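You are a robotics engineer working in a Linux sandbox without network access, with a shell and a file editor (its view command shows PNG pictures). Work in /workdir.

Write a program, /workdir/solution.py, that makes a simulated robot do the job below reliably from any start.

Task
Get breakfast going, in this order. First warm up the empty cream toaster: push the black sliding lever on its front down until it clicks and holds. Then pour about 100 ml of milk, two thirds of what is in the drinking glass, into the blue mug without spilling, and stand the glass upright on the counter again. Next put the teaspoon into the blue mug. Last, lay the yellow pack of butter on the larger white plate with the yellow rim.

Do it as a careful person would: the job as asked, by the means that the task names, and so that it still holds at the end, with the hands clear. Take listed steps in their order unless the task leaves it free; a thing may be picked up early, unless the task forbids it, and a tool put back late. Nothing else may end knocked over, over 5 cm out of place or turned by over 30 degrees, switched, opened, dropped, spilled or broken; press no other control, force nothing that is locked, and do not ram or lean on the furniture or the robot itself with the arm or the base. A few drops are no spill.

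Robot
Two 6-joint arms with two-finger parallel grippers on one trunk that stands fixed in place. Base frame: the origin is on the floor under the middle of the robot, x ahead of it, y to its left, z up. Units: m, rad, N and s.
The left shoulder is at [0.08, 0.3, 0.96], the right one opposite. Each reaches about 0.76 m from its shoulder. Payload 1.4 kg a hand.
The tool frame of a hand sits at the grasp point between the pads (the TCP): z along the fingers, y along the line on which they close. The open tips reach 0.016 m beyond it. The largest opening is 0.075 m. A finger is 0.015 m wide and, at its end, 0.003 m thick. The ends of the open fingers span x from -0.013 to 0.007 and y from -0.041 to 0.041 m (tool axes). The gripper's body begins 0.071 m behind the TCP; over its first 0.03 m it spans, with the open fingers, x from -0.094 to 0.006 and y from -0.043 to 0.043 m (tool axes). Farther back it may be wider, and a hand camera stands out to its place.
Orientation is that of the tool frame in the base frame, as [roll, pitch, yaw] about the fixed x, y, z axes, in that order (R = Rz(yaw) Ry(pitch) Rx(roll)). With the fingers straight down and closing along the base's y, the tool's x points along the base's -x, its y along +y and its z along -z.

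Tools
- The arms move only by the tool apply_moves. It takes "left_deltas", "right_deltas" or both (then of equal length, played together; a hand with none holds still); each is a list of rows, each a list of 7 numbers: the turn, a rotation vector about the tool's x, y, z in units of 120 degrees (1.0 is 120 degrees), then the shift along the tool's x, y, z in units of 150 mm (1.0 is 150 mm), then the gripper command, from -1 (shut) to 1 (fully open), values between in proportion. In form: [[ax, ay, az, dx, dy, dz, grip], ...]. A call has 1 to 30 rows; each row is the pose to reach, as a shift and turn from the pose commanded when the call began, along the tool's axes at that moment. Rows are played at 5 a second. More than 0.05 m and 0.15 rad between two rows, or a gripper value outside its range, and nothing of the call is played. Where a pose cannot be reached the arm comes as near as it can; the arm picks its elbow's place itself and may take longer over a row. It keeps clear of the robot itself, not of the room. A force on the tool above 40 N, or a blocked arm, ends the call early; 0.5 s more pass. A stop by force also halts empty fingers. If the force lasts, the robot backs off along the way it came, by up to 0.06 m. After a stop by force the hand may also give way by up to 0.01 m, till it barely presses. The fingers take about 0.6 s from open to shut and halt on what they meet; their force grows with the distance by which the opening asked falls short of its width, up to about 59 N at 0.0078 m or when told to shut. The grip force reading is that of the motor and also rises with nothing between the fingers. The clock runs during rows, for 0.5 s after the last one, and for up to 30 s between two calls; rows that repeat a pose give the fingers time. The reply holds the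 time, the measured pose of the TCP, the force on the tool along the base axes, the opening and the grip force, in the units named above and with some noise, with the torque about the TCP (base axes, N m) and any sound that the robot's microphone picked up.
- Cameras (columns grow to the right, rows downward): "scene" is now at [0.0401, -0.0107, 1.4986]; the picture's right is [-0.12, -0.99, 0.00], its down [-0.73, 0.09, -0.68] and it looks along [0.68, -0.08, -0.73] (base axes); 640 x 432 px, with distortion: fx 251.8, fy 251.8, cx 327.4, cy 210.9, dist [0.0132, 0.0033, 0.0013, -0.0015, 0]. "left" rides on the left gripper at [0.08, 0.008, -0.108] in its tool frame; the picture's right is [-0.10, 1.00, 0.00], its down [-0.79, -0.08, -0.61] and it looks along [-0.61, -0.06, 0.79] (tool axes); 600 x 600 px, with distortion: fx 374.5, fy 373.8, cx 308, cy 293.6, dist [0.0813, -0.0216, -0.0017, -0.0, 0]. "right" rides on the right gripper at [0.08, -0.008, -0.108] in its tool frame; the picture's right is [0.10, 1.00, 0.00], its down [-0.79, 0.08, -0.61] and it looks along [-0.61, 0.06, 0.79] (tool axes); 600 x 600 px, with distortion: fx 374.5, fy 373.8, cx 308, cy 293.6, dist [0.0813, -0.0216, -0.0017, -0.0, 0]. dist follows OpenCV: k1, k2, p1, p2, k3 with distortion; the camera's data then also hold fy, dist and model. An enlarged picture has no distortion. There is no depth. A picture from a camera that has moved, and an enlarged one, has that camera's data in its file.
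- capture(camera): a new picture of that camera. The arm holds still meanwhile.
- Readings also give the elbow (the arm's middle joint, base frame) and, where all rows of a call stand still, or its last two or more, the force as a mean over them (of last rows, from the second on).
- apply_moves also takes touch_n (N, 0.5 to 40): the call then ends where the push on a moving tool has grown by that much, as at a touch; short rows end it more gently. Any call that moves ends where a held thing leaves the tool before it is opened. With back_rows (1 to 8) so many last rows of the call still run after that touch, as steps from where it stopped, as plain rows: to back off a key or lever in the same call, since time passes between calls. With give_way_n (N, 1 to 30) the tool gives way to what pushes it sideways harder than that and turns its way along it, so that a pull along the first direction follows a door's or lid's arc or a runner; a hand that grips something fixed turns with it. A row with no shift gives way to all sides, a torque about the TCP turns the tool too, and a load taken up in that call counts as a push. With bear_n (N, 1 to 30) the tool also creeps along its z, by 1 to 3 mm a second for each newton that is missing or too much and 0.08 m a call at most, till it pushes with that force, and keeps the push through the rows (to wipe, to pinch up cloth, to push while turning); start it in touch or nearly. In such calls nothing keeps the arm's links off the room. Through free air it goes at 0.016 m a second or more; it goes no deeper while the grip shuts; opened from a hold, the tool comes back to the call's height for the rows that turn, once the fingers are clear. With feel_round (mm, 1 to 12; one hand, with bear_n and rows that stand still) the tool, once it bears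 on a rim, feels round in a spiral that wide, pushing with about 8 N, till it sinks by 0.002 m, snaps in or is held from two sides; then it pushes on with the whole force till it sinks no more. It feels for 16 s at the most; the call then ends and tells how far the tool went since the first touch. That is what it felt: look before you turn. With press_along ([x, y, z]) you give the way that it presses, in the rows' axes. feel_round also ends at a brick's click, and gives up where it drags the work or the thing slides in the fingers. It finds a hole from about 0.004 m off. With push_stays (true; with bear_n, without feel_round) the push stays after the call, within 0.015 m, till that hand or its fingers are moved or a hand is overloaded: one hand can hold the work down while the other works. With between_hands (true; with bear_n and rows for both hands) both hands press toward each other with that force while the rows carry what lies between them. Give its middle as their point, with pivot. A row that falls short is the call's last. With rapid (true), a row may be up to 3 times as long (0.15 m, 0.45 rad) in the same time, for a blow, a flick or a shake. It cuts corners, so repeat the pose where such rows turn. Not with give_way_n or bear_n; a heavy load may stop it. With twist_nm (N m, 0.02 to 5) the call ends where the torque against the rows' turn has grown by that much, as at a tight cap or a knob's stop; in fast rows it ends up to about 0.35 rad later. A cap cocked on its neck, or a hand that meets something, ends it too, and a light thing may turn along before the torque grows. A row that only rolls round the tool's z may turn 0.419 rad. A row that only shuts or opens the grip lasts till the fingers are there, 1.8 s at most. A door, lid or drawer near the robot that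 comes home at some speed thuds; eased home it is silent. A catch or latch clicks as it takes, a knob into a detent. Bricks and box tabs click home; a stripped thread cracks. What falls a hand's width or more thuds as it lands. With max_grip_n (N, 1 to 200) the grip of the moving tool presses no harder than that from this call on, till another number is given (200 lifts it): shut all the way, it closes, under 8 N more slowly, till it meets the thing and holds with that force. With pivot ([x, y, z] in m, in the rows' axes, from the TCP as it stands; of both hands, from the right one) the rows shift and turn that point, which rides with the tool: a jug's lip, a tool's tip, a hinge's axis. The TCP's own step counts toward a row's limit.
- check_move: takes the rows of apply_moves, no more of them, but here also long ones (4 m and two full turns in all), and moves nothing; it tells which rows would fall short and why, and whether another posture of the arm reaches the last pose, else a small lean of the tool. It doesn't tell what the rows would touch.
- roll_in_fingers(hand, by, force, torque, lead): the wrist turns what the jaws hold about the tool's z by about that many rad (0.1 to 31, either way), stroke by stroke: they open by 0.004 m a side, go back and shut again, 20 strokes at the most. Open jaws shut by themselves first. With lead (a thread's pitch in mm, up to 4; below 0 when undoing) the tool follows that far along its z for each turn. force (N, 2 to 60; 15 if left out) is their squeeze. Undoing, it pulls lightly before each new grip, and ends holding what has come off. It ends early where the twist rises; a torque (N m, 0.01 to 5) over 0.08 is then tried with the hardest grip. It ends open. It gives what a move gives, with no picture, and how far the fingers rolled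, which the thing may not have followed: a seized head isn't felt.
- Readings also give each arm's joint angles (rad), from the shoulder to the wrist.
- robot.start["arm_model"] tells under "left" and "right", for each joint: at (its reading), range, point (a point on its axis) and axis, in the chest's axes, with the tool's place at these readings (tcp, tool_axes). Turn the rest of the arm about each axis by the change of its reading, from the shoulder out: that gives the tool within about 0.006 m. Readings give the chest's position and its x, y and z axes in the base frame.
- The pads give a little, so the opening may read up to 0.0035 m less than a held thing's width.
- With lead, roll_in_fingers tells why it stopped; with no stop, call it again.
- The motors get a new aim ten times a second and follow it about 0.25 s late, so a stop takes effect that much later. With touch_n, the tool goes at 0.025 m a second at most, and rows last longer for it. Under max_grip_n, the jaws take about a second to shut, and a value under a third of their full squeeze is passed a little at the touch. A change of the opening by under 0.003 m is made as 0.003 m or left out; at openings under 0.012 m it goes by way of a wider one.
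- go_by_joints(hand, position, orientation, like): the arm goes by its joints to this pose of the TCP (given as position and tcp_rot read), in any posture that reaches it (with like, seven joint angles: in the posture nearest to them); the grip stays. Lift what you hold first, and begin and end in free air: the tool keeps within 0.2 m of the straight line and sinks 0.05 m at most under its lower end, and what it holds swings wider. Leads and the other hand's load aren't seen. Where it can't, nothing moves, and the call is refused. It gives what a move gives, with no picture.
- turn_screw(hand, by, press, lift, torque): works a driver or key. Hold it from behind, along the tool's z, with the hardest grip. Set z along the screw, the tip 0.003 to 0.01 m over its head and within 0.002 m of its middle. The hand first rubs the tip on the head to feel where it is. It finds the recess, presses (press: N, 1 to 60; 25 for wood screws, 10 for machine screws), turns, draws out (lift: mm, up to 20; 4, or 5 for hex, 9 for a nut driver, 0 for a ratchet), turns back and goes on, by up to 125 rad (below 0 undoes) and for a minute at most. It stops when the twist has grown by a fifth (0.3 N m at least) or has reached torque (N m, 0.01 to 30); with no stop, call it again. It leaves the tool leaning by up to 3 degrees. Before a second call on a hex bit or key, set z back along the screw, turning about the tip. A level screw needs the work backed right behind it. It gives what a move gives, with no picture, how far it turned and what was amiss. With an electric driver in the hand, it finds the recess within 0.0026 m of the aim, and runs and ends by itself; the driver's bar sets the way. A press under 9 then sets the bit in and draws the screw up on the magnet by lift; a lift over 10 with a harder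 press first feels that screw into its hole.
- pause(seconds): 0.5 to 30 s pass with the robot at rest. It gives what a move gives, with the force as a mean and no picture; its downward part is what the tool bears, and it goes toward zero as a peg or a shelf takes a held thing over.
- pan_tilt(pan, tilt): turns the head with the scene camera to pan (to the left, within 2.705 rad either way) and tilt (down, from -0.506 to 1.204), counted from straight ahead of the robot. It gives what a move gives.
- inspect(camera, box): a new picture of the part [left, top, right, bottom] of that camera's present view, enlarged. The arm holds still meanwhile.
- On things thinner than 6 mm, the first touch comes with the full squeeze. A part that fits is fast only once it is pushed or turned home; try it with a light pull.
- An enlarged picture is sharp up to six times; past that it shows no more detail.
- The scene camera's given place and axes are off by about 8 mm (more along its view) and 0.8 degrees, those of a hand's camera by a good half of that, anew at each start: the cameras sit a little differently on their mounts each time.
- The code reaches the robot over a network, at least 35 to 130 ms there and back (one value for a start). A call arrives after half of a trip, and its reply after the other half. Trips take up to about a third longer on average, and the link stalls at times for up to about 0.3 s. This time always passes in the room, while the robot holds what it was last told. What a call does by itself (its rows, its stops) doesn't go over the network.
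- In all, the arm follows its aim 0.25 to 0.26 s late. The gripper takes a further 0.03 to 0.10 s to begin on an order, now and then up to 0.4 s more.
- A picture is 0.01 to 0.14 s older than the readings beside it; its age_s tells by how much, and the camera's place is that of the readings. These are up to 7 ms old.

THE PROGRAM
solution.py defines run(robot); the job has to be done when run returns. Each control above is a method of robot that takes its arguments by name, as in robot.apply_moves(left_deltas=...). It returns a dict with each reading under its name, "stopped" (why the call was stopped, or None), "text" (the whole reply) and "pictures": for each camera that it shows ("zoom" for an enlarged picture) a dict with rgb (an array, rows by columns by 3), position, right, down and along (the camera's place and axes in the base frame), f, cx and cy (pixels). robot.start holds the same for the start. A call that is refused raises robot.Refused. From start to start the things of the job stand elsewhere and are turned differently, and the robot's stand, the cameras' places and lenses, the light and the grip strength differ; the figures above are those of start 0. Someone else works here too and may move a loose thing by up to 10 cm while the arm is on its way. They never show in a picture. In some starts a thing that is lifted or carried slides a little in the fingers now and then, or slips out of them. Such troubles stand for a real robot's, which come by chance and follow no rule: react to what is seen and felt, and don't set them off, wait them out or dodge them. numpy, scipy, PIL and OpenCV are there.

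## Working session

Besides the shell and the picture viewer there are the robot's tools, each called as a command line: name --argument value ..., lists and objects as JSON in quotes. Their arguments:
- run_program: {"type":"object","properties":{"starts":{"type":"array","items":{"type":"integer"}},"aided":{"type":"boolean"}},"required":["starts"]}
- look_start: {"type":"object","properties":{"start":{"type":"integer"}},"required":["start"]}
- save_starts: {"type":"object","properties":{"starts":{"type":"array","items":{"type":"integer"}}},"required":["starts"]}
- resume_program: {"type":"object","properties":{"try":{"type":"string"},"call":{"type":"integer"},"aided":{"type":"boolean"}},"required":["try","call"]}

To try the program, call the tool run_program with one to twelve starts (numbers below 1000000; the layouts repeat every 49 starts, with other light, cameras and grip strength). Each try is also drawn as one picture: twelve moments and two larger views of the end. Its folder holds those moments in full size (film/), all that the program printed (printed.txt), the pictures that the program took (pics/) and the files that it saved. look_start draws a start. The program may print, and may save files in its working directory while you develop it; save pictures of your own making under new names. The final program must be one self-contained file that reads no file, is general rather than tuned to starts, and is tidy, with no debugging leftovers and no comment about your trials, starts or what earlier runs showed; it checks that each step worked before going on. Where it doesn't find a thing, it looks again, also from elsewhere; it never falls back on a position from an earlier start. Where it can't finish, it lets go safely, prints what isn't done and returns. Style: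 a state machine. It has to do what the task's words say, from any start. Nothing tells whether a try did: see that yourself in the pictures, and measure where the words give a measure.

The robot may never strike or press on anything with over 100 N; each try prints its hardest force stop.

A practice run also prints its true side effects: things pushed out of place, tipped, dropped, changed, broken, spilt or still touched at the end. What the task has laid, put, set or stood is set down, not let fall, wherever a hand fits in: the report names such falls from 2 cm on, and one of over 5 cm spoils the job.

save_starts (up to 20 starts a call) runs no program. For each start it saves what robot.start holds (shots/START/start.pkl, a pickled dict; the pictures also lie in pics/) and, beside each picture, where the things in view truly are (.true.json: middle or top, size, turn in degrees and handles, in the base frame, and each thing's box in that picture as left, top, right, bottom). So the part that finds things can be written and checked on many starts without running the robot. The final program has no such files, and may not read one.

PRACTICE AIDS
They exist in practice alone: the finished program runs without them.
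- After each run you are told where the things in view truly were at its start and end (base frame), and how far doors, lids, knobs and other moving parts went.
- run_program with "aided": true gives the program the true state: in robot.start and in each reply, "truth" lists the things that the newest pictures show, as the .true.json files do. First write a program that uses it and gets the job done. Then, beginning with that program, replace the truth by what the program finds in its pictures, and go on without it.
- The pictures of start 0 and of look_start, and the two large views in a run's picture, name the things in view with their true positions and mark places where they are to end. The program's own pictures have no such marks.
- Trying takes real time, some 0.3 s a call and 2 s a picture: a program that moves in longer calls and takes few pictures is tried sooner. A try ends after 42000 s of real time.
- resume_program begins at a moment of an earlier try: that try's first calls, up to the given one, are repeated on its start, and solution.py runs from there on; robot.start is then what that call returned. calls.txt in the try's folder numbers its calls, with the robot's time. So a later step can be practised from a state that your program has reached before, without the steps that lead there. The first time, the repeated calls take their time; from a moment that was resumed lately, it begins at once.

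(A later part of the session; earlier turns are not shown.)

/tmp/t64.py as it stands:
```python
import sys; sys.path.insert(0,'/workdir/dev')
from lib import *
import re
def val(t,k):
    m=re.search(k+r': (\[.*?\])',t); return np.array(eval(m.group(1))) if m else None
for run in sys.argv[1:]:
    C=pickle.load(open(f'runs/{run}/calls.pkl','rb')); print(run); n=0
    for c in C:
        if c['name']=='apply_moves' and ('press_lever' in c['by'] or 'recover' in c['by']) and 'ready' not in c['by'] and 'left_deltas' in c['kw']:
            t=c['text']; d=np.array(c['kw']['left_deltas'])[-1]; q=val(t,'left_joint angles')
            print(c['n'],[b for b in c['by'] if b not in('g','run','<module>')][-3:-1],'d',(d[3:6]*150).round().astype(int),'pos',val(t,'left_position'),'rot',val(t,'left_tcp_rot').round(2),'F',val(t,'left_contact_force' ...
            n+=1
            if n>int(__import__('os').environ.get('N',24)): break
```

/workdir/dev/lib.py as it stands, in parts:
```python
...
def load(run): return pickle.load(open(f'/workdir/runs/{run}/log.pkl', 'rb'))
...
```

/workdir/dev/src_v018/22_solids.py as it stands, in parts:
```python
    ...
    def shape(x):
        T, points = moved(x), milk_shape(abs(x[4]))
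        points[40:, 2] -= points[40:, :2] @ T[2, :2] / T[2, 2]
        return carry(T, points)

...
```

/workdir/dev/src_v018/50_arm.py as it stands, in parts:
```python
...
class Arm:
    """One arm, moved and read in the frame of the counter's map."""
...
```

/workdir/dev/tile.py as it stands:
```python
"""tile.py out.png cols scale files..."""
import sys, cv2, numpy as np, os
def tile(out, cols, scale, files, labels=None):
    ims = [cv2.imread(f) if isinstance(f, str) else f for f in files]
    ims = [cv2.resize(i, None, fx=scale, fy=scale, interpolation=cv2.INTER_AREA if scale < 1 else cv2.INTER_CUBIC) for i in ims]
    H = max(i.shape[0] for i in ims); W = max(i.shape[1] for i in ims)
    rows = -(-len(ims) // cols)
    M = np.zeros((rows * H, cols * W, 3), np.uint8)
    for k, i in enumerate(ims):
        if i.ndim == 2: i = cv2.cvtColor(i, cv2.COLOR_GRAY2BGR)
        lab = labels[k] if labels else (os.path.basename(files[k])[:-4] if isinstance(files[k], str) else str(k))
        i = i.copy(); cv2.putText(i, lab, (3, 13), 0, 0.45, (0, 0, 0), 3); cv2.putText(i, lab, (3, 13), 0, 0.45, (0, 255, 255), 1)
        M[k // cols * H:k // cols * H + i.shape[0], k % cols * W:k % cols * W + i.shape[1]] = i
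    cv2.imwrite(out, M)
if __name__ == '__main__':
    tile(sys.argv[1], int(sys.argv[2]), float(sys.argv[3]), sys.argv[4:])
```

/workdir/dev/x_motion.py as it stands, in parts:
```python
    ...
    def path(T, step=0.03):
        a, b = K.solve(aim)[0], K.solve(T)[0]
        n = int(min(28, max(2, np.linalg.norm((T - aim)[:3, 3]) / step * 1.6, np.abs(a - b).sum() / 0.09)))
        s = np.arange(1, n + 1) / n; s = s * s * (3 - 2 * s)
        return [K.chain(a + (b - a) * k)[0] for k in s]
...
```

```bash
cd /workdir; N=16 python3 /tmp/t64.py 018_start55 018_start3 018_start4 | cut -c1-220; grep -n "def plan_press" -A 10 src/60_plans.py; grep -n "def risk" -A 14 src/60_plans.py
```

```text
018_start55
14 ['press_lever', 'grip'] d [0 0 0] pos [0.4971 0.0462 0.9733] rot [3.14 0.44 2.61] F [-3.7  2.7 -0.8] q [0.72 0.88 1.09]
15 ['follow', 'glide'] d [-50 157 -89] pos [0.5841 0.1731 1.0654] rot [-3.13  1.   -2.99] F [ 1.7 -0.9  0.1] q [0.4  1.27 0.52]
17 ['follow', 'glide'] d [-35   2  41] pos [0.6344 0.1864 1.0826] rot [-3.09  1.02 -2.93] F [-7.   0.9 -4.1] q [0.62 0.9  0.65]
19 ['press_lever', 'settle'] d [ 4 -1  4] pos [0.6365 0.1845 1.0755] rot [-3.11  1.01 -2.95] F [-5.9  2.  -2.8] q [0.64 0.89 0.65]
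20 ['press_lever'] d [21  1 13] pos [0.6467 0.183  1.0679] rot [-3.04  1.06 -2.89] F [ 4.9 -1.5  4. ] q [0.61 1.01 0.49]
21 ['press_lever'] d [26  4  5] pos [0.6474 0.1825 1.0635] rot [-3.02  1.08 -2.88] F [ 8.3 -1.6  7.3] q [0.59 1.08 0.43]
22 ['press_lever'] d [27  4  6] pos [0.6465 0.1816 1.0622] rot [-3.01  1.09 -2.86] F [3.  0.2 5.7] q [0.58 1.1  0.4 ]
23 ['press_lever'] d [26  4  9] pos [0.6458 0.1813 1.0599] rot [-3.02  1.08 -2.87] F [-1.8  1.5  5.6] q [0.58 1.1  0.42]
24 ['press_lever'] d [24  3 11] pos [0.6459 0.1823 1.0586] rot [-3.03  1.08 -2.88] F [ 1.1  0.1 12.5] q [0.58 1.09 0.42]
25 ['press_lever'] d [24  1 13] pos [0.6466 0.1824 1.0571] rot [-3.05  1.07 -2.89] F [-0.6  0.2 15.6] q [0.59 1.08 0.43]
26 ['press_lever'] d [23  0 14] pos [0.6479 0.1821 1.0534] rot [-3.07  1.07 -2.91] F [-2.2  0.7 18.7] q [0.6  1.09 0.42]
27 ['press_lever'] d [23  0 15] pos [0.6526 0.1834 1.0459] rot [-3.07  1.09 -2.91] F [-5.6  0.3 20.2] q [0.61 1.11 0.37]
28 ['press_lever'] d [27 -1 14] pos [0.6528 0.1815 1.0442] rot [-3.06  1.09 -2.91] F [-4.4 -1.5 25.7] q [0.6  1.13 0.35]
29 ['press_lever'] d [26  0 16] pos [0.6545 0.1761 1.0554] rot [-3.02  1.13 -2.89] F [-2.1 -1.1  5.5] q [0.58 1.15 0.31] stopped in row 3 (left hand): the force 
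30 ['follow', 'glide'] d [ -4  11 -20] pos [0.6406 0.185  1.0681] rot [-3.08  1.02 -2.93] F [-5.8  2.  -0.3] q [0.62 0.95 0.59]
31 ['follow', 'glide'] d [ 15   0 -45] pos [0.5937 0.1813 1.0572] rot [-3.12  0.96 -2.98] F [ 4.8 -0.8  1. ] q [0.46 1.2  0.58]
32 ['follow', 'glide'] d [ 204  384 -206] pos [0.2498 0.518  1.0061] rot [ 3.06  0.24 -2.24] F [ 2.5  1.4 -0.1] q [0.02 1.69 1.2 ]
018_start3
14 ['press_lever', 'grip'] d [0 0 0] pos [0.5101 0.0348 0.9635] rot [-3.14  0.52  2.6 ] F [-6.2  3.  -1. ] q [0.7  0.99 0.93]
15 ['follow', 'glide'] d [-46 161 -97] pos [0.5855 0.1735 1.0617] rot [ 3.14  0.99 -3.02] F [ 4.5 -2.2  1.4] q [0.41 1.27 0.52]
17 ['follow', 'glide'] d [-36   4  40] pos [0.6362 0.185  1.0818] rot [-3.1   1.02 -2.96] F [-6.4  0.8 -3.6] q [0.62 0.89 0.65]
19 ['press_lever', 'settle'] d [5 1 4] pos [0.6367 0.1847 1.0764] rot [-3.11  1.   -2.98] F [ 3.  -1.7  3.4] q [0.63 0.89 0.65]
20 ['press_lever', 'settle'] d [1 1 2] pos [0.6366 0.1858 1.0725] rot [-3.12  1.   -2.98] F [-2.1 -0.4  0.9] q [0.63 0.9  0.65]
21 ['press_lever'] d [21  0 14] pos [0.6485 0.1829 1.0658] rot [-3.06  1.07 -2.92] F [ 5.1 -1.9  4.6] q [0.61 1.02 0.48]
22 ['press_lever'] d [27  4  5] pos [0.648  0.1827 1.0624] rot [-3.05  1.08 -2.92] F [ 7.3 -2.   7. ] q [0.59 1.07 0.44]
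23 ['press_lever'] d [26  4  7] pos [0.6478 0.183  1.0612] rot [-3.04  1.08 -2.92] F [ 3.6 -1.   7.6] q [0.59 1.08 0.42]
24 ['press_lever'] d [26  2  9] pos [0.6468 0.1832 1.0586] rot [-3.06  1.07 -2.92] F [1.2 0.6 8.6] q [0.59 1.09 0.43]
25 ['press_lever'] d [24  1 12] pos [0.6473 0.1834 1.0574] rot [-3.06  1.07 -2.92] F [-0.2  0.2 13.1] q [0.59 1.08 0.43]
26 ['press_lever'] d [24  0 13] pos [0.6482 0.1832 1.0557] rot [-3.07  1.08 -2.93] F [-2.5  0.  16.4] q [0.59 1.09 0.42]
27 ['press_lever'] d [24  0 14] pos [0.6523 0.1826 1.0518] rot [-3.09  1.08 -2.94] F [-1.6 -0.1 18.5] q [0.61 1.07 0.41]
28 ['press_lever'] d [26  0 14] pos [0.6542 0.1786 1.0562] rot [-3.07  1.11 -2.94] F [-0.9 -0.3  3.7] q [0.6  1.11 0.36] stopped in row 5 (left hand): the force 
29 ['follow', 'glide'] d [ -4   9 -19] pos [0.6384 0.1869 1.0677] rot [-3.12  1.   -2.98] F [-2.2  0.4  0.3] q [0.63 0.94 0.61]
30 ['follow', 'glide'] d [ 18   2 -46] pos [0.5908 0.1826 1.0613] rot [-3.14  0.95 -3.01] F [ 4.3 -1.6  1.9] q [0.45 1.19 0.59]
31 ['follow', 'glide'] d [ 225  393 -217] pos [0.2319 0.5331 1.004 ] rot [ 3.09  0.24 -2.25] F [ 1.  -0.6  0. ] q [0.01 1.71 1.18]
33 ['press_lever', 'grip'] d [0 0 0] pos [0.2318 0.5331 1.004 ] rot [ 3.09  0.24 -2.25] F [0.7 0.4 0. ] q [0.01 1.71 1.18]
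018_start4
14 ['press_lever', 'grip'] d [0 0 0] pos [0.4984 0.0012 0.965 ] rot [-3.14  0.53  2.54] F [0.7 0.7 0.9] q [0.74 0.91 0.96]
15 ['follow', 'glide'] d [-51 156 -91] pos [0.5878 0.1245 1.0589] rot [ 3.12  1.   -3.05] F [ 5.1 -3.8  2.3] q [0.49 1.17 0.55]
17 ['follow', 'glide'] d [-34   4  40] pos [0.6375 0.1371 1.0782] rot [-3.12  1.03 -2.99] F [-6.3  2.9 -2.2] q [0.71 0.76 0.69]
19 ['press_lever', 'settle'] d [4 1 4] pos [0.6384 0.1383 1.074 ] rot [-3.13  1.03 -2.99] F [-3.6  0.3 -1.3] q [0.72 0.77 0.69]
20 ['press_lever', 'settle'] d [2 0 2] pos [0.6391 0.1395 1.0726] rot [-3.13  1.02 -3.  ] F [-2.4  1.1 -0.3] q [0.72 0.77 0.69]
21 ['press_lever', 'settle'] d [ 1 -1  1] pos [0.6391 0.1389 1.0684] rot [ 3.14  1.02 -3.01] F [-4.3  2.2 -1.7] q [0.72 0.77 0.69]
22 ['press_lever', 'settle'] d [-2  0 -1] pos [0.6391 0.1383 1.0691] rot [ 3.14  1.02 -3.01] F [-6.7  2.7 -3.4] q [0.73 0.76 0.7 ]
23 ['press_lever'] d [21  0 13] pos [0.6491 0.1351 1.0628] rot [-3.07  1.08 -2.94] F [ 6.1 -1.8  4.4] q [0.68 0.92 0.52]
24 ['press_lever'] d [26  5  5] pos [0.6448 0.1377 1.0519] rot [-3.09  1.07 -2.96] F [ 4.1 -1.5  4.8] q [0.66 0.99 0.48]
25 ['press_lever'] d [24  1 10] pos [0.6425 0.1384 1.0371] rot [-3.12  1.05 -2.98] F [ 4.1 -1.2  6.7] q [0.66 1.03 0.46]
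26 ['press_lever'] d [22 -1 13] pos [0.6428 0.1383 1.0245] rot [-3.12  1.04 -2.98] F [ 2.1 -2.1  8.2] q [0.66 1.08 0.42]
27 ['press_lever'] d [22 -1 13] pos [0.6428 0.1368 1.0108] rot [-3.12  1.04 -2.99] F [-2.6  1.6  8.2] q [0.66 1.13 0.36]
28 ['press_lever'] d [21  0 14] pos [0.6432 0.1337 0.9853] rot [-3.13  1.03 -3.  ] F [-0.6 -1.   9.8] q [0.68 1.19 0.3 ]
29 ['press_lever'] d [14  4  8] pos [0.6432 0.1335 0.9842] rot [-3.1   1.05 -2.98] F [-5.7  0.1  8.8] q [0.66 1.25 0.23]
30 ['press_lever'] d [13  4  8] pos [0.6434 0.1344 0.9836] rot [-3.1   1.05 -2.97] F [-3.3 -1.8 12.9] q [0.66 1.25 0.23]
31 ['follow', 'glide'] d [-101   -8  -58] pos [0.6378 0.1384 0.994 ] rot [-3.14  1.02 -3.  ] F [-4.   2.1 -2. ] q [0.66 1.19 0.34]
32 ['follow', 'glide'] d [ 19   0 -48] pos [0.5892 0.1318 0.9977] rot [ 3.13  1.   -3.03] F [ 5.8 -2.6  1.4] q [0.48 1.43 0.3 ]
23:def plan_press(arm, toaster, room):
24-    """The pose of the shut hand whose fingertips rest on the raised lever."""
25-    swings, dips = combinations(degrees(-20, 20, 5), degrees(15, 45, 2.5))
26-    R = tool_axes(bearing(-toaster[:3, 0]) + swings, dips)
27-    poses = pose(carry(toaster, (0.012, 0, LEVER_TOP)) - R @ TIP, R)
28-    stages = [shifted(poses, height * UP) for height in (0.012, -LEVER_TRAVEL)]
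29-    cost = risk(arm, stages, room.without("toaster", "lever"), 0, 0.03, 0.005)
30-    return poses[cheapest(cost + 0.5 * np.abs(swings) + np.abs(dips - 0.6), "reach the lever")]
31-
32-
33-def glass_contents():
10:def risk(arm, stages, room, opening, wanted, least, load=None):
11-    """For rows of poses: the cost of coming near the room or the end of the reach, without limit where they won't do."""
12-    slack = np.minimum.reduce([arm.slack(T) for T in stages])
13-    cost, able = np.full(len(slack), np.inf), np.flatnonzero(slack > 0.006)
14-    for T in stages:
15-        if len(able):
16-            clear = arm.gap(T[able], room, opening, load)
17-            cost[able] = np.maximum(np.where(np.isinf(cost[able]), 0, cost[able]), np.maximum(1 - clear / wanted, 0) ** 2)
18-            cost[able[clear < least]] = np.inf
19-            able = able[clear >= least]
20-    return cost + 0.5 * np.clip(1 - slack / 0.025, 0, 1) ** 2
21-
22-
23-def plan_press(arm, toaster, room):
24-    """The pose of the shut hand whose fingertips rest on the raised lever."""
```

```bash
cd /workdir; grep -n "def press_lever" -A 32 dev/src_v012/70_job.py; grep -n "def plan_press" -A 12 dev/src_v012/60_plans.py; cat src/30_kin.py
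```

```text
244:    def press_lever(self):
245-        arm, toaster = self.left, self.at["toaster"]
246-        self.ready(arm)
247-        arm.grip(0)
248-        print("empty", arm.opening, end=" ")
249-        touch, out = plan_press(arm, toaster, self.room), 0.05 * toaster[:3, 0]
250-        arm.travel(shifted(touch, out + 0.005 * UP), self.room)
251-        arm.look(self.map)
252-        arm.go(shifted(touch, 0.012 * UP), arm.STEADY)
253-        arm.look(self.map)
254-        arm.settle(shifted(touch, 0.01 * UP), 0.002)
255-        sunk, firm = lambda: (touch - arm.pose)[2, 3], 0
256-        for _ in range(24):
257-            before = sunk()
258-            miss = between(arm.pose, shifted(touch, -min(before + 0.025, LEVER_TRAVEL + 0.015) * UP))
259-            reply = arm.play([nudged(arm.aim, share * miss) for share in (0.25, 0.5, 0.75, 1, 1)], touching=True)
260-            print("%.0f/%.0f" % (1000 * sunk(), arm.force[2]), end=" ")
261-            firm += sunk() > LEVER_TRAVEL - 0.01 and sunk() - before < 0.002
262-            if firm > 2 * self.tries - 1 or reply["stopped"] or arm.force[2] > 32 or sunk() > LEVER_TRAVEL + 0.015:
263-                break
264-        arm.go(shifted(touch, (0.012 - sunk()) * UP), arm.STEADY)
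265-        arm.go(shifted(arm.pose, out + 0.01 * UP), arm.STEADY)
266-        self.park(arm)
267-        return self.next_step
268-
269-    def milk_is_poured(self):
270-        self.seek("glass")
271-        return self.keep is not None and milk_volume(self.depth) < self.keep + 20
272-
273-    def tilts(self):
274-        """The glass's tilt when the milk comes to its lip, and when enough has left it."""
275-        return tilt_keeping(milk_volume(self.depth)), tilt_keeping(self.keep) + 0.023
276-
28:def plan_press(arm, toaster, room):
29-    """The pose of the shut hand whose fingertips rest on the raised lever."""
30-    swings, dips = combinations(degrees(-20, 20, 5), degrees(15, 45, 2.5))
31-    R = tool_axes(bearing(-toaster[:3, 0]) + swings, dips)
32-    poses = pose(carry(toaster, (0.012, 0, LEVER_TOP)) - R @ TIP, R)
33-    stages = [shifted(poses, height * UP) for height in (0.012, -LEVER_TRAVEL)]
34-    cost = risk(arm, stages, room.without("toaster", "lever"), 0, 0.03, 0.005)
35-    return poses[cheapest(cost + 0.5 * np.abs(swings) + np.abs(dips - 0.6), "reach the lever")]
36-
37-
38-def glass_contents():
39-    """Even cells of the glass's inside, in the frame of its foot, and their volumes in ml."""
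40-    x, y, h = combinations(np.linspace(-1, 1, 41), np.linspace(-1, 1, 41), np.arange(0.0005, GLASS_HEIGHT - GLASS_FLOOR, 0.001))


# ---------------------------------------------------------------- the arm's geometry
class Kinematics:
    """Closed-form kinematics of one arm, with its lengths taken from the robot's own model."""

    STIFFNESS = np.array([80, 80, 80, 11, 11, 11])  # N m / rad

    def __init__(self, model, chest):
        used = [0, 1, 3, 4, 5, 6]
        self.points, self.axes = np.array(model["point"])[used] + chest, unit(np.array(model["axis"])[used])
        self.at, self.range = np.array(model["at"])[used], np.array(model["range"])[used]
        self.home = pose(np.array(model["tcp"]) + chest, Rotation.from_matrix(np.array(model["tool_axes"]).T).as_matrix())
        P, R, tcp = self.points, self.home[:3, :3], self.home[:3, 3]
        self.base = np.array([P[0, 0], P[0, 1], P[1, 2]])
        self.offset = np.linalg.norm((P[1] - P[0])[:2])
        self.upper, self.fore = np.linalg.norm(P[2] - P[1]), np.linalg.norm(P[3] - P[2])
        self.wrist = np.array([(P[5] - tcp) @ R[:, 0], 0, (P[4] - tcp) @ R[:, 2]])
        self.link = (tcp + R @ self.wrist - P[3]) @ R[:, 2]
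        self.sign, self.zero = np.ones(6), np.zeros(6)
        plain = self.solve(self.home)[0]
        self.sign = np.sign([self.axes[0, 2], 1, -1, 1, self.axes[4] @ R[:, 0], self.axes[5] @ R[:, 2]])
        self.zero = self.at - self.sign * plain

    def solve(self, T):
        """Joint angles, spare reach, and points on the elbow, the forearm's end, the wrist and its motor."""
        x, y, z, tcp = (T[..., :3, k] for k in range(4))
        dot = lambda a, b: (a * b).sum(-1)
        wrist = tcp + self.wrist[0] * x + self.wrist[2] * z
        swing = bearing(wrist - self.base)
        out, side = heading(swing), heading(swing + np.pi / 2)
        dip = np.arctan2(-z[..., 2], dot(z, out))
        link = out * np.cos(dip)[..., None] - UP * np.sin(dip)[..., None]
        axis, knuckle = np.cross(side, link), wrist - self.link * link
        far, high = dot(knuckle - self.base, out) - self.offset, knuckle[..., 2] - self.base[2]
        a, b, span = self.upper, self.fore, np.hypot(far, high)
        lift = np.arctan2(high, far) + np.arccos(np.clip((a * a + span ** 2 - b * b) / (2 * a * span), -1, 1))
        bend = np.pi - np.arccos(np.clip((a * a + b * b - span ** 2) / (2 * a * b), -1, 1))
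        plain = np.stack([swing, -lift, -bend, dip + lift - bend, -np.arcsin(np.clip(dot(z, side), -1, 1)),
                          np.arctan2(-dot(y, axis), dot(x, axis))], -1)
        elbow = self.base + out * (self.offset + a * np.cos(lift))[..., None] + UP * (a * np.sin(lift))[..., None]
        return self.zero + self.sign * plain, a + b - span, np.stack([elbow, knuckle, wrist, wrist - 0.06 * axis], -2)

    def slack(self, T):
        """How far a pose is inside the arm's reach (m; 0.1 rad at a joint counts as 0.01 m), with the camera clear of the shoulder."""
        q, spare, _ = self.solve(T)
        clear = np.linalg.norm((carry(T, [CAMERA])[..., 0, :] - self.base)[..., :2], axis=-1) - 0.13
        return np.minimum.reduce([spare, clear, 0.1 * np.minimum(q - self.range[:, 0], self.range[:, 1] - q).min(-1)])

    def chain(self, q):
        """The tool's pose, and each joint's point and axis, at these joint angles."""
        T, joints = np.eye(4), []
        for point, axis, angle in zip(self.points, self.axes, q - self.at):
            joints.append((carry(T, point), T[:3, :3] @ axis))
            R = turn(axis * angle)
            T = T @ pose(point - R @ point, R)
        return T @ self.home, joints

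    def bent(self, T, by):
        """The pose after the joints have turned by so much."""
        q = self.solve(T)[0]
        return nudged(T, between(self.chain(q)[0], self.chain(q + by)[0]))

    def give(self, T, point, force):
        """How far the soft joints give to a force at a point of the tool."""
        return np.array([np.cross(axis, carry(T, point) - hinge) @ force for hinge, axis in self.chain(self.solve(T)[0])[1]]) / self.STIFFNESS


class PoseError:
    """A running estimate of how the hand's true pose differs from the motors' reading."""

    def __init__(self, kinematics):
        self.kinematics, self.joints, self.state = kinematics, kinematics.at, np.zeros(18)
        joints, hand, room = [0.007] * 3 + [0.035] * 3, [0.002] * 3 + [0.015] * 3, [0.012, 0.012, 0.004] + [0.006] * 3
        self.doubt = np.diag(np.square(joints + hand + room))

    @property
    def shift(self):
        """How far the map's frame lies from the robot's."""
        return self.state[12:15]

    def effects(self, T):
        tcp, R, zero = T[:3, 3], T[:3, :3], np.zeros(3)
        joints = self.kinematics.chain(self.kinematics.solve(T)[0])[1]
        spin = lambda point, axis: np.concatenate([np.cross(axis, tcp - point), axis])
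        columns = [spin(*joint) for joint in joints]
        for point, axes in ((tcp, R.T), (on_counter((0.55, 0)), np.eye(3))):
            columns += [np.concatenate([axis, zero]) for axis in axes] + [spin(point, axis) for axis in axes]
        return np.column_stack(columns)

    def true(self, read):
        return nudged(read, self.effects(read) @ self.state)

    def read(self, true):
        guess = true
        for _ in range(2):
            guess = nudged(true, -self.effects(guess) @ self.state)
        return guess

    def spread(self, read):
        """The covariance of the hand's pose. The doubt grows with the way that the joints have gone since the last call."""
        q = self.kinematics.solve(read)[0]
        way, self.joints = min(np.abs(q - self.joints).sum(), 2.0), q
        self.doubt = self.doubt + (way + 0.1) * np.diag(np.square(np.repeat([0.001, 0.005, 0.001, 0.002, 0, 0], 3)))
        H = self.effects(read)
        return H @ self.doubt @ H.T

    def learn(self, read, step, left):
        """Takes in a measured step to the true pose, and the covariance that is left after it."""
        H = self.effects(read)
        spread = H @ self.doubt @ H.T
        gain = self.doubt @ H.T @ np.linalg.inv(spread)
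        self.state, self.doubt = self.state + gain @ step, self.doubt - gain @ (spread - left) @ gain.T
```

```bash
cd /workdir; N=70 python3 /tmp/t64.py 018_start55 | sed -n 18,70p | cut -c1-170 | sed "s/'press_lever'/P/; s/\['follow', 'glide'\]/glide/"; grep -n "stopped" runs/018_start55/calls.txt | head; ls runs/018_start55 runs/018_start55/film
```

```text
32 glide d [ 204  384 -206] pos [0.2498 0.518  1.0061] rot [ 3.06  0.24 -2.24] F [ 2.5  1.4 -0.1] q [0.02 1.69 1.2 ]
34 [P, 'grip'] d [0 0 0] pos [0.2498 0.518  1.0061] rot [ 3.06  0.24 -2.24] F [2.7 1.1 1.6] q [0.02 1.69 1.2 ]
35 glide d [  42 -467  -90] pos [0.5821 0.1819 1.0516] rot [ 3.14  0.94 -2.99] F [-7.5  2.6 -3.9] q [0.43 1.25 0.58]
37 glide d [-32  -4  38] pos [0.6206 0.1835 1.0599] rot [ 3.12  0.91 -3.01] F [-11.2   1.7  -1.8] q [0.65 0.86 0.77]
39 [P, 'settle'] d [-18   0   3] pos [0.6213 0.1841 1.0605] rot [ 3.12  0.92 -3.01] F [-10.3   0.3   1.2] q [0.64 0.88 0.74]
40 glide d [ 243  378 -212] pos [0.2813 0.5067 0.9599] rot [-3.06  0.32 -2.17] F [2.9 1.  1.3] q [-0.02  1.92  0.92]
41 glide d [  0  23 -45] pos [0.2526 0.5079 0.9966] rot [-3.14  0.26 -2.22] F [-0.4 -0.6 -2.3] q [-0.03  1.78  1.13]
43 [P, 'grip'] d [0 0 0] pos [0.2526 0.508  0.9968] rot [-3.14  0.27 -2.21] F [-0.1 -0.9 -1.7] q [-0.03  1.78  1.13]
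44 glide d [  36 -465  -89] pos [0.5845 0.1844 1.0747] rot [-3.11  0.96 -2.97] F [-4.4  2.4 -1.8] q [0.42 1.2  0.61]
46 glide d [-33  -3  37] pos [0.6343 0.1857 1.0871] rot [-3.09  0.98 -2.95] F [-7.7  1.5 -4.8] q [0.67 0.77 0.76]
48 [P, 'settle'] d [6 3 7] pos [0.6363 0.1881 1.0804] rot [-3.1   0.97 -2.96] F [-4.9  0.5 -1.7] q [0.68 0.77 0.76]
49 [P, 'settle'] d [2 1 3] pos [0.637  0.19   1.0782] rot [-3.1   0.97 -2.96] F [-0.2 -0.7  1.3] q [0.68 0.78 0.75]
50 [P, 'settle'] d [1 0 1] pos [0.6373 0.1899 1.0769] rot [-3.11  0.96 -2.98] F [-0.8 -0.8  1.4] q [0.68 0.78 0.75]
51 [P] d [20  0 15] pos [0.6494 0.187  1.0666] rot [-3.06  1.03 -2.93] F [ 4.3 -2.   5.4] q [0.64 0.94 0.56]
52 [P] d [27  4  5] pos [0.6488 0.1869 1.0638] rot [-3.04  1.04 -2.91] F [ 3.6 -0.2  5.3] q [0.62 0.99 0.52]
53 [P] d [26  4  7] pos [0.6477 0.1868 1.0616] rot [-3.04  1.04 -2.91] F [-1.5 -0.6  4.3] q [0.61 1.02 0.5 ]
54 [P] d [25  3 10] pos [0.6475 0.1864 1.0602] rot [-3.04  1.04 -2.91] F [ 1.7  0.3 10.6] q [0.62 1.01 0.5 ]
55 [P] d [24  2 12] pos [0.6476 0.1867 1.0586] rot [-3.06  1.03 -2.92] F [-0.7 -0.9 13.1] q [0.62 1.   0.51]
56 [P] d [23  1 14] pos [0.6473 0.1864 1.056 ] rot [-3.07  1.04 -2.93] F [-2.7 -1.7 17.2] q [0.62 1.02 0.5 ]
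57 [P] d [22  1 16] pos [0.6475 0.1862 1.0495] rot [-3.09  1.02 -2.95] F [-7.3 -1.2 18.7] q [0.63 1.02 0.51]
58 [P] d [21  0 17] pos [0.6483 0.1864 1.0459] rot [-3.09  1.03 -2.96] F [-10.7  -1.6  22.8] q [0.63 1.04 0.48]
59 [P] d [21  0 18] pos [0.6485 0.1864 1.0441] rot [-3.09  1.03 -2.96] F [-10.4  -1.3  29.6] q [0.63 1.05 0.48]
60 [P] d [20  0 19] pos [0.6534 0.1798 1.0334] rot [-3.05  1.03 -2.95] F [-10.    2.    3.2] q [0.64 1.07 0.43] stopped in row 5 (left hand): the force 
61 glide d [ -3  11 -19] pos [0.6537 0.1806 1.0641] rot [-3.    1.05 -2.89] F [1.1 0.3 1.6] q [0.64 0.97 0.51]
62 glide d [ -4 -11 -45] pos [0.6073 0.1745 1.0476] rot [-3.05  0.99 -2.94] F [ 5.  -1.8  0.4] q [0.48 1.24 0.47]
63 glide d [ 193  383 -243] pos [0.2501 0.5168 1.0022] rot [ 3.08  0.25 -2.23] F [3.3 1.1 0.3] q [0.   1.72 1.17]
65 [P, 'grip'] d [0 0 0] pos [0.25   0.5168 1.0022] rot [ 3.08  0.25 -2.23] F [2.2 1.2 1. ] q [0.   1.72 1.17]
66 glide d [  36 -465  -87] pos [0.5859 0.1862 1.0569] rot [-3.13  0.92 -2.99] F [-3.5  2.8 -2.1] q [0.45 1.18 0.64]
68 glide d [-34  -2  37] pos [0.6228 0.187  1.0619] rot [ 3.13  0.88 -3.02] F [-11.2   1.8  -2.2] q [0.7  0.75 0.86]
70 [P, 'settle'] d [-16   1   3] pos [0.6236 0.1876 1.0623] rot [ 3.13  0.88 -3.02] F [-2.7 -2.4  6.9] q [0.7  0.75 0.85]
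71 [P, 'settle'] d [-16   1   2] pos [0.6258 0.1881 1.0637] rot [ 3.14  0.9  -3.02] F [-0.2 -3.8  9.1] q [0.69 0.77 0.82]
72 glide d [ 257  367 -219] pos [0.2887 0.5001 0.9501] rot [-3.01  0.34 -2.13] F [2.3 1.6 2. ] q [-0.04  1.99  0.83]
73 glide d [ -6  30 -56] pos [0.251  0.5083 0.9986] rot [-3.14  0.28 -2.21] F [ 0.4 -0.8 -2.3] q [-0.05  1.78  1.13]
75 [P, 'grip'] d [0 0 0] pos [0.251  0.5083 0.9987] rot [-3.14  0.28 -2.21] F [-0.2 -0.8 -1.3] q [-0.05  1.78  1.13]
76 glide d [  30 -464  -87] pos [0.5877 0.1892 1.076 ] rot [-3.1   0.98 -2.98] F [ 0.6 -0.1  1.6] q [0.41 1.21 0.58]
78 glide d [-34  -3  37] pos [0.6357 0.1921 1.0846] rot [-3.1   0.98 -2.97] F [-11.8   2.3  -7.1] q [0.65 0.81 0.73]
80 [P, 'settle'] d [4 1 7] pos [0.6383 0.1925 1.0773] rot [-3.11  0.97 -2.98] F [-2.1  0.1  0.2] q [0.67 0.8  0.74]
81 [P, 'settle'] d [0 1 2] pos [0.64   0.1944 1.075 ] rot [-3.11  0.96 -2.98] F [-7.2  2.1 -3.9] q [0.69 0.77 0.75]
82 [P] d [21  0 14] pos [0.6513 0.1924 1.0675] rot [-3.06  1.02 -2.94] F [ 6.2 -1.3  4.4] q [0.65 0.92 0.58]
83 [P] d [27  4  5] pos [0.6504 0.1908 1.0638] rot [-3.04  1.05 -2.93] F [1.3 0.2 2.1] q [0.62 1.   0.5 ]
84 [P] d [26  4  8] pos [0.6502 0.192  1.0625] rot [-3.04  1.04 -2.92] F [ 5.7 -1.9  7.5] q [0.62 1.01 0.5 ]
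85 [P] d [25  2 10] pos [0.6497 0.1922 1.0603] rot [-3.05  1.03 -2.93] F [ 2.6 -0.5 10.9] q [0.62 1.   0.51]
86 [P] d [24  1 12] pos [0.6494 0.1922 1.0588] rot [-3.07  1.03 -2.94] F [-3.2  0.6 10.6] q [0.63 0.99 0.52]
87 [P] d [23  0 14] pos [0.6494 0.1917 1.0569] rot [-3.08  1.04 -2.95] F [-2.  -0.6 17.2] q [0.61 1.03 0.48]
88 [P] d [22  0 15] pos [0.6494 0.1918 1.052 ] rot [-3.09  1.02 -2.96] F [-6.4  0.2 18.1] q [0.63 1.01 0.51]
89 [P] d [21  0 17] pos [0.6503 0.1918 1.0462] rot [-3.09  1.02 -2.97] F [-7.  -0.8 24.4] q [0.63 1.03 0.48]
90 [P] d [21  0 18] pos [0.6515 0.1918 1.0444] rot [-3.09  1.03 -2.97] F [-10.2   0.4  27.2] q [0.63 1.05 0.46]
91 [P] d [21 -1 19] pos [0.6566 0.1851 1.0479] rot [-3.04  1.06 -2.94] F [-5.4  0.6  3.2] q [0.62 1.07 0.41] stopped in row 5 (left hand): the force 
92 glide d [ -3  10 -20] pos [0.6451 0.1925 1.0685] rot [-3.08  1.   -2.96] F [-5.   1.1 -1. ] q [0.65 0.88 0.64]
93 glide d [  9  -2 -48] pos [0.5981 0.1898 1.0666] rot [-3.1   0.95 -2.98] F [ 5.6 -0.7  1.9] q [0.47 1.15 0.61]
94 glide d [ 219  366 -218] pos [0.2506 0.5152 1.0061] rot [ 3.1   0.26 -2.22] F [2.7 2.1 1.2] q [-0.01  1.72  1.18]
96 [P, 'grip'] d [0 0 0] pos [0.2506 0.5152 1.0061] rot [ 3.1   0.26 -2.22] F [1.9 1.9 1.5] q [-0.01  1.72  1.18]
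97 glide d [  31 -464  -84] pos [0.5879 0.1924 1.0632] rot [-3.13  0.92 -3.  ] F [-5.5  2.2 -2.3] q [0.45 1.17 0.64]
runs/018_start55:
calls.pkl
calls.txt
film
film.png
log.pkl
pics
printed.txt
solution.py

runs/018_start55/film:
00_0s.png
01_25s.png
02_44s.png
03_78s.png
04_102s.png
05_136s.png
06_159s.png
07_199s.png
08_250s.png
09_320s.png
10_377s.png
11_451s.png
```

```bash
cd /workdir; cat > /tmp/t66.py <<'E'
import sys,glob; sys.path.insert(0,'/workdir/dev')
from lib import *
import re
def val(t,k):
    m=re.search(k+r': (\[.*?\])',t); return np.array(eval(m.group(1))) if m else None
for f in sorted(glob.glob('runs/01[2-9]_start*/calls.pkl')+glob.glob('runs/02*_start*/calls.pkl')):
    C=pickle.load(open(f,'rb')); out=[]
    for c in C:
        if c['name']=='apply_moves' and 'by' in c and [b for b in c['by'] if b not in('g','run','<module>','play')][-1:]==['press_lever']:
            t=c['text']; out.append('%.0f/%.0f%s'%(1000*(val(t,'left_position')[2]-0.89),val(t,'left_contact_force')[2],'!' if 'stopped' in t else ''))
    print(f[5:-10],*out)
E
python3 /tmp/t66.py
```

```text
013_start19 174/6 162/6 149/6 143/5 130/7 98/6 97/9 95/8 94/9
013_start24 187/5 179/6 171/7 158/7 149/9 137/11 106/8 106/11 104/13
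014_start19 173/5 162/5 149/6 141/6 129/8 116/7 96/7 94/10 92/11 92/11
014_start24 187/5 181/6 172/3 162/5 153/8 140/11 107/10 106/12 105/11
018_start14 163/4 156/2 150/6 136/5 120/10 107/9 85/10 84/13 82/13
018_start15 172/5 169/7 167/6 165/10 164/12 162/14 158/17 170/-0! 172/4 167/5 158/6 145/8 132/10 125/11 110/11 90/12 89/14 88/16 87/17 86/16 85/19 84/19
018_start19 173/3 160/6 150/5 136/4 128/7 97/6 96/9 95/9
018_start24 188/5 183/3 175/3 166/6 150/9 137/9 126/12 113/1!
018_start3 176/5 172/7 171/8 169/9 167/13 166/16 162/18 166/4! 175/7 172/7 171/8 169/9 167/13 166/15 162/19 154/22 172/-2! 177/4 169/4 159/6 146/6 129/10 99/8 98/10 97/12 96/15 95/16 94/19 90/21 87/20 87/22 85/22 84/24 83/23 83/22
018_start4 173/4 162/5 147/7 134/8 121/8 95/10 94/9 94/13
018_start55 178/4 173/7 172/6 170/6 169/12 167/16 163/19 156/20 154/26 165/6! 177/5 174/5 172/4 170/11 169/13 166/17 160/19 156/23 154/30 143/3! 177/4 174/2 172/8 170/11 169/11 167/17 162/18 156/24 154/27 158/3! 179/3 175/6 167/6 155/6 137/11 123/10 99/12 98/12 97/14 97/17 96/19 95/20 89/22 87/22 86/22 86/22 86/22 86/22 86/22 86/22 86/21
018_start56 194/5 186/5 178/7 170/7 157/6 144/10 114/8 112/12 111/12
```

```bash
cd /workdir; cat > solution.py <<'E'
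import numpy as np, cv2
def run(robot):
    r=robot.capture(camera="left"); cv2.imwrite("l0.png", r["pictures"]["left"]["rgb"][::-1,::-1,::-1])
    r=robot.inspect(camera="left", box=[230,200,390,360]); cv2.imwrite("l1.png", r["pictures"]["zoom"]["rgb"][::-1,::-1,::-1])
    r=robot.capture(camera="scene"); p=r["pictures"]["scene"]
    d=np.array([0.655,0.185,1.05])-np.array(p["position"]); u=p["cx"]+p["f"]*(d@p["right"])/(d@p["along"]); v=p["cy"]+p["f"]*(d@p["down"])/(d@p["along"])
    r=robot.inspect(camera="scene", box=[int(u-50),int(v-34),int(u+50),int(v+34)]); cv2.imwrite("l2.png", r["pictures"]["zoom"]["rgb"][:,:,::-1])
    print(robot.start["text"])
E
```

```text
(no output)
```

resume_program --try "018_start55" --call 26 --aided true

```text
start 55: the program ran to its end; ended at 41 s after 4 calls; force stops 0; side effects: toaster is still touched; toaster lever is still touched; picture: runs/019_start55/film.png
truly, at the start (base frame, m): toaster lever middle [0.761, 0.198, 1.016], slid to -0.0 (shut 0.0, open 0.076); drinking glass middle [0.559, -0.278, 0.945], turned -121.0 degrees; enamel mug middle [0.565, -0.402, 0.93], turned -88.0 degrees; breakfast counter top [0.77, -1.25, 0.89], turned -90.0 degrees; teaspoon middle [0.527, 0.208, 0.897], turned 175.0 degrees; butter pack middle [0.575, 0.31, 0.91], turned -76.0 degrees; plate middle [0.58, -0.02, 0.899], turned 0.0 degrees; toaster browning dial middle [0.655, 0.157, 0.928], turned to 100.0 degrees (shut 0.0, open 250.0); kettle switch middle [0.707, -0.163, 0.928], turned to 0.0 degrees (shut 0.0, open 14.0); tea drawer middle [0.681, -0.435, 0.724], slid to 0.0 (shut 0.0, open 0.359); enamel mug middle [0.543, -0.624, 0.93], turned 160.0 degrees; cutlery drawer middle [0.681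, 0.108, 0.724], slid to 0.0 (shut 0.0, open 0.359); toaster middle [0.792, 0.201, 0.985], turned -84.0 degrees; coffee jug middle [0.742, -0.497, 0.996], turned 176.0 degrees; kettle middle [0.807, -0.163, 1.004], turned -104.0 degrees
truly, at the end (base frame, m): toaster lever middle [0.761, 0.198, 1.015], slid to 0.0013 (shut 0.0, open 0.076); drinking glass middle [0.559, -0.278, 0.945], turned -121.0 degrees; enamel mug middle [0.565, -0.402, 0.93], turned -88.0 degrees; breakfast counter top [0.77, -1.25, 0.89], turned -90.0 degrees; teaspoon middle [0.527, 0.208, 0.897], turned 175.0 degrees; butter pack middle [0.575, 0.31, 0.91], turned -76.0 degrees; plate middle [0.58, -0.02, 0.899], turned 0.0 degrees; toaster browning dial middle [0.655, 0.157, 0.928], turned to 100.0 degrees (shut 0.0, open 250.0); toaster cancel button middle [0.653, 0.217, 0.928], slid to -0.0 (shut 0.0, open 0.002); toaster middle [0.792, 0.201, 0.985], turned -84.0 degrees; enamel mug middle [0.543, -0.624, 0.93], turned 160.0 degrees; cutlery drawer middle [0.681, 0.108, 0.724], slid to 0.0 (shut 0.0, open 0.359); kettle lid middle [0.814, -0.136, 1.105], turned to -0.0 degrees (shut 0.0, open 82.0); kettle switch middle [0.707, -0.163, 0.928], turned to 0.0 degrees (shut 0.0, open 14.0); kettle middle [0.807, -0.163, 1.004], turned -104.0 degrees; kettle base middle [0.814, -0.133, 0.901], turned -104.0 degrees
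truly, parts that move: toaster lever slides from 0 (shut) to 76 (open) mm: -0 at the start, -0 to 2.5 on the way, 1.3 at the end; toaster browning dial turns from 0 (shut) to 250 (open) degrees: 100 at the start, 100 to 100 on the way, 100 at the end; kettle switch turns from 0 (shut) to 14 (open) degrees: 0 at the start, 0 to 0 on the way, 0 at the end; tea drawer slides from 0 (shut) to 359 (open) mm: 0 at the start, 0 to 0 on the way, 0 at the end; cutlery drawer slides from 0 (shut) to 359 (open) mm: 0 at the start, 0 to 0 on the way, 0 at the end; kettle lid turns from 0 (shut) to 82 (open) degrees: -0 at the start, -0 to -0 on the way, -0 at the end; toaster cancel button slides from 0 (shut) to 2 (open) mm: -0 at the start, -0 to -0 on the way, -0 at the end
time_s: 40.8
left_position: [0.6479, 0.1823, 1.0533]
left_tcp_rot: [-3.074, 1.073, -2.909]
left_contact_force: [-2.3, -0.1, 18.6]
left_moment: [-0.01, -0.13, -0.09]
left_opening: 0.0
left_grip_force: 44.2
left_joint angles: [0.284, 0.6, 0.0, 1.086, 0.422, 1.953, 0.257]
left_elbow: [0.223, 0.2532, 1.1781]
right_position: [0.2397, -0.5203, 1.0009]
right_tcp_rot: [-3.129, 0.279, 2.246]
right_contact_force: [-1.4, 1.5, -0.8]
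right_moment: [-0.08, -0.03, 0.01]
right_opening: 0.075
right_grip_force: 0.1
right_joint angles: [-0.88, -0.042, 0.0, 1.772, 1.133, 1.588, 0.016]
right_elbow: [0.0662, -0.3072, 1.2239]
left joints allow a turn about the tool's z of: [2.269, -1.745]
chest position: [-0.0005, -0.0002, 0.9599]
chest axes: [[1.0, 0.0, 0.0005], [0.0, 1.0, 0.0001], [-0.0005, -0.0001, 1.0]]
head pan, tilt: [-0.002, 0.819]
```

```bash
cd /workdir; python3 - <<'E'
import cv2,numpy as np
ims=[cv2.imread(f'runs/019_start55/l{k}.png') for k in range(3)]
ims=[cv2.resize(i,(int(i.shape[1]*600/i.shape[0]),600)) for i in ims]
cv2.imwrite('/tmp/a.png',np.hstack(ims))
E
```

```text
(no output)
```

View /tmp/a.png

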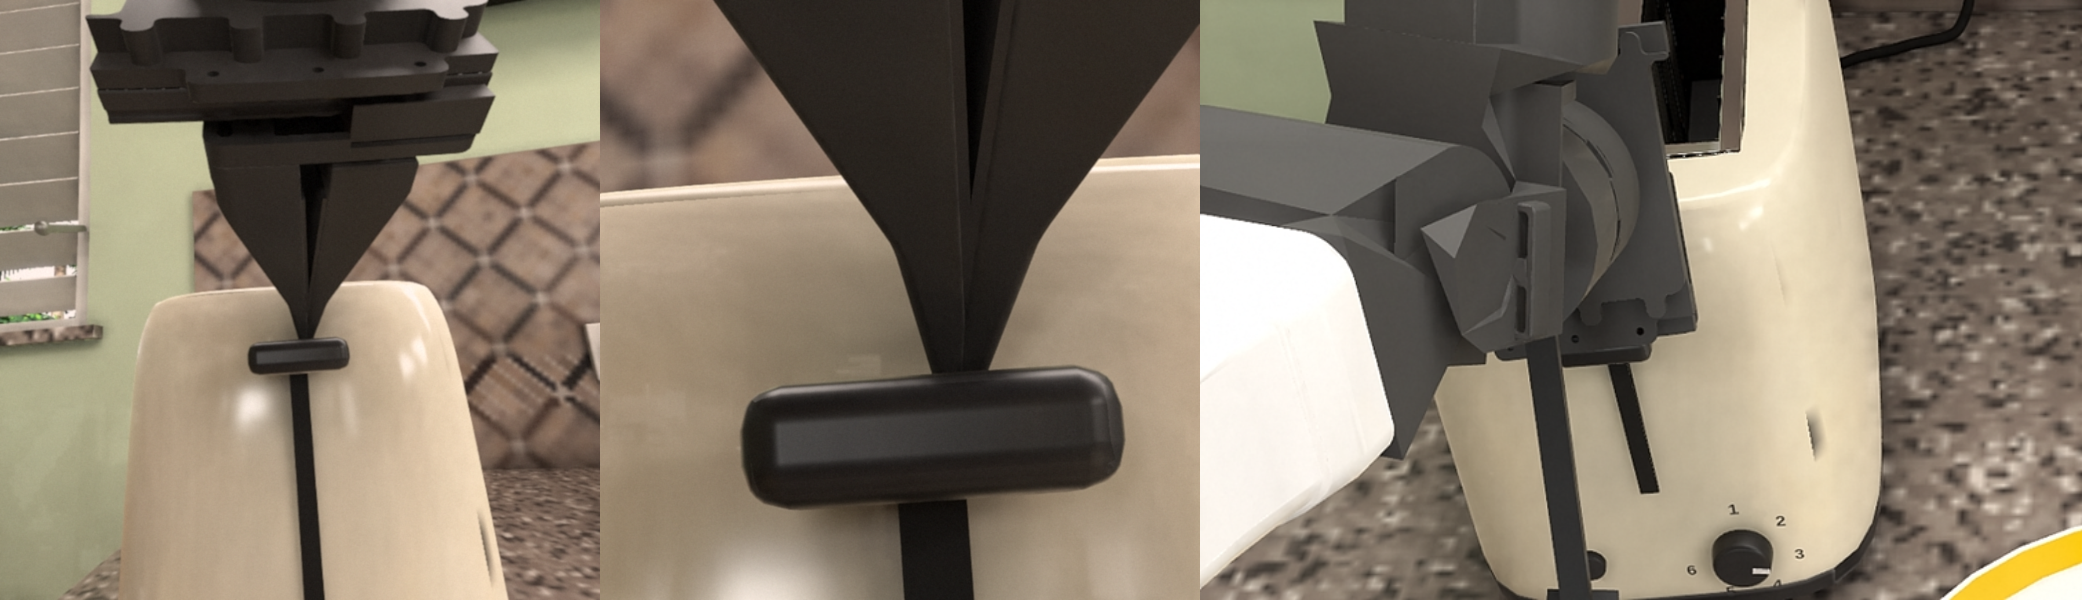

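```bash
cd /workdir
cat dev/x_rec.py; cat dev/ed.py; cat dev/build.py
```

```text
import pickle as _pk, traceback as _tb
np.set_printoptions(precision=4, suppress=True, linewidth=200)
_LOG, _CALLS = [], []
def _say(*a): print(*a, end=' ')
class _Rec:
    def __init__(s, robot): s._r = robot; s.start = robot.start; s.Refused = robot.Refused; s.n = 0; s.truth = None; s.t = 0
    def __getattr__(s, name):
        f = getattr(s._r, name)
        def call(**kw):
            r = f(**kw); s.n += 1
            s.truth = r.get('truth') or s.truth; s.t = r.get('time_s', s.t)
            _CALLS.append(dict(n=s.n, name=name, kw=kw, text=r['text'], age={k: p.get('age_s') for k, p in (r.get('pictures') or {}).items()}, by=[e.name for e in _tb.extract_stack()[-7:-1]]))
            if r.get('stopped') and 'left the tool' not in r['stopped']: _say('[%d stopped: %s]' % (s.n, r['stopped']))
            for line in r['text'].splitlines():
                if 'sound' in line.lower() or 'heard' in line.lower(): _say('[%d %s]' % (s.n, line))
            return r
        return call
def _by():
    names = [e.name for e in _tb.extract_stack()[:-2]]
    return [n for n in names if n not in ('g', 'confirm', 'enter', '<genexpr>', 'spot')][-1]
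def _keep(cls, name, cam):
    f = getattr(cls, name)
    def g(self, *a, **k):
        n0 = self.robot.n; self._found = []
        v = f(self, *a, **k)
        e = dict(cam=cam(self), view=v, n=self.robot.n, truth=self.robot.truth, by=_by(), free=np.packbits(v.free), T=v.T.copy(), located=None)
        if cls is Arm:
            e.update(pose=self.pose, read=self.read, mount=self.mount, opening=self.opening, load=self.load and self.load.frame.copy(), located=_FOUND[-1] is not None, found=list(_FOUND[-(self.robot.n - n0):]))
            if self.robot.n - n0 > 1: _say('twice(%s)' % ','.join('-' if x is None else '%.0f' % (1000 * np.linalg.norm(x[0][:3])) for x in e['found']))
        _LOG.append(e)
        return v
    setattr(cls, name, g)
_FOUND = []
def _after(cls, name, tell):
    f = getattr(cls, name)
    def g(self, *a, **k):
        r = f(self, *a, **k); tell(self, r, *a); return r
    g.__name__ = name
    setattr(cls, name, g)
_after(CounterMap, 'locate', lambda s, r, *a: _FOUND.append(r))
_keep(Arm, 'look', lambda s: s.side); _keep(Job, 'zoom', lambda s: 'zoom')
_after(Job, 'hold', lambda s, r, arm, name, *a: _say('%s %.1f' % (name, 1000 * arm.opening)))
_after(Job, 'pass_spoon', lambda s, r: _say('pass %.1f' % (1000 * s.right.opening) if r == s.put_spoon else 'no-pass'))
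_after(Job, 'turn_butter', lambda s, r: _say('turned'))
_after(Job, 'pour_milk', lambda s, r: r == s.pour_milk and _say('left %.0f/%.0f' % (milk_volume(s.depth), s.keep)))
_dark = dark_in_mug
def dark_in_mug(view, foot):
    d = _dark(view, foot); _say('dark %.0f' % (1e6 * d)); return d
_refit = refit_glass
def refit_glass(view, frame, axis, depth):
    r = _refit(view, frame, axis, depth)
    if r is None or moved(frame, r[0]) > 0.005: _say('slid %s' % (r and '%.0f' % (1000 * moved(frame, r[0]))))
    return r
_run = run
def run(robot):
    rec = _Rec(robot)
    try: _run(rec)
    except Exception: _tb.print_exc(file=__import__('sys').stdout)
    for e in _LOG:
        v = e.pop('view'); e.update(rgb=v.rgb, K=v.K)
    _say('lost %d/%d' % (sum(e['located'] is False for e in _LOG), sum(e['cam'] != 'zoom' for e in _LOG)))
    _pk.dump(_LOG, open('log.pkl', 'wb')); _pk.dump(_CALLS, open('calls.pkl', 'wb'))
def sub(path, old, new, count=1):
    t=open(path).read(); assert t.count(old)>=1,(path,old); assert count!=1 or t.count(old)==1,(path,old,t.count(old)); open(path,'w').write(t.replace(old,new))
def cut(path, first, last, new):
    t=open(path).read(); a=t.index(first); b=t.index(last,a) if last else len(t); open(path,'w').write(t[:a]+new+t[b:])
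"""build.py [extra files]: src/*.py (+ extras) -> solution.py"""
import glob,sys
parts=[open(f).read() for f in sorted(glob.glob('/workdir/src/*.py'))+sys.argv[1:]]
text=''.join(parts)
compile(text,'solution.py','exec')
open('/workdir/solution.py','w').write(text)
print(len(text.splitlines()),'lines')
```

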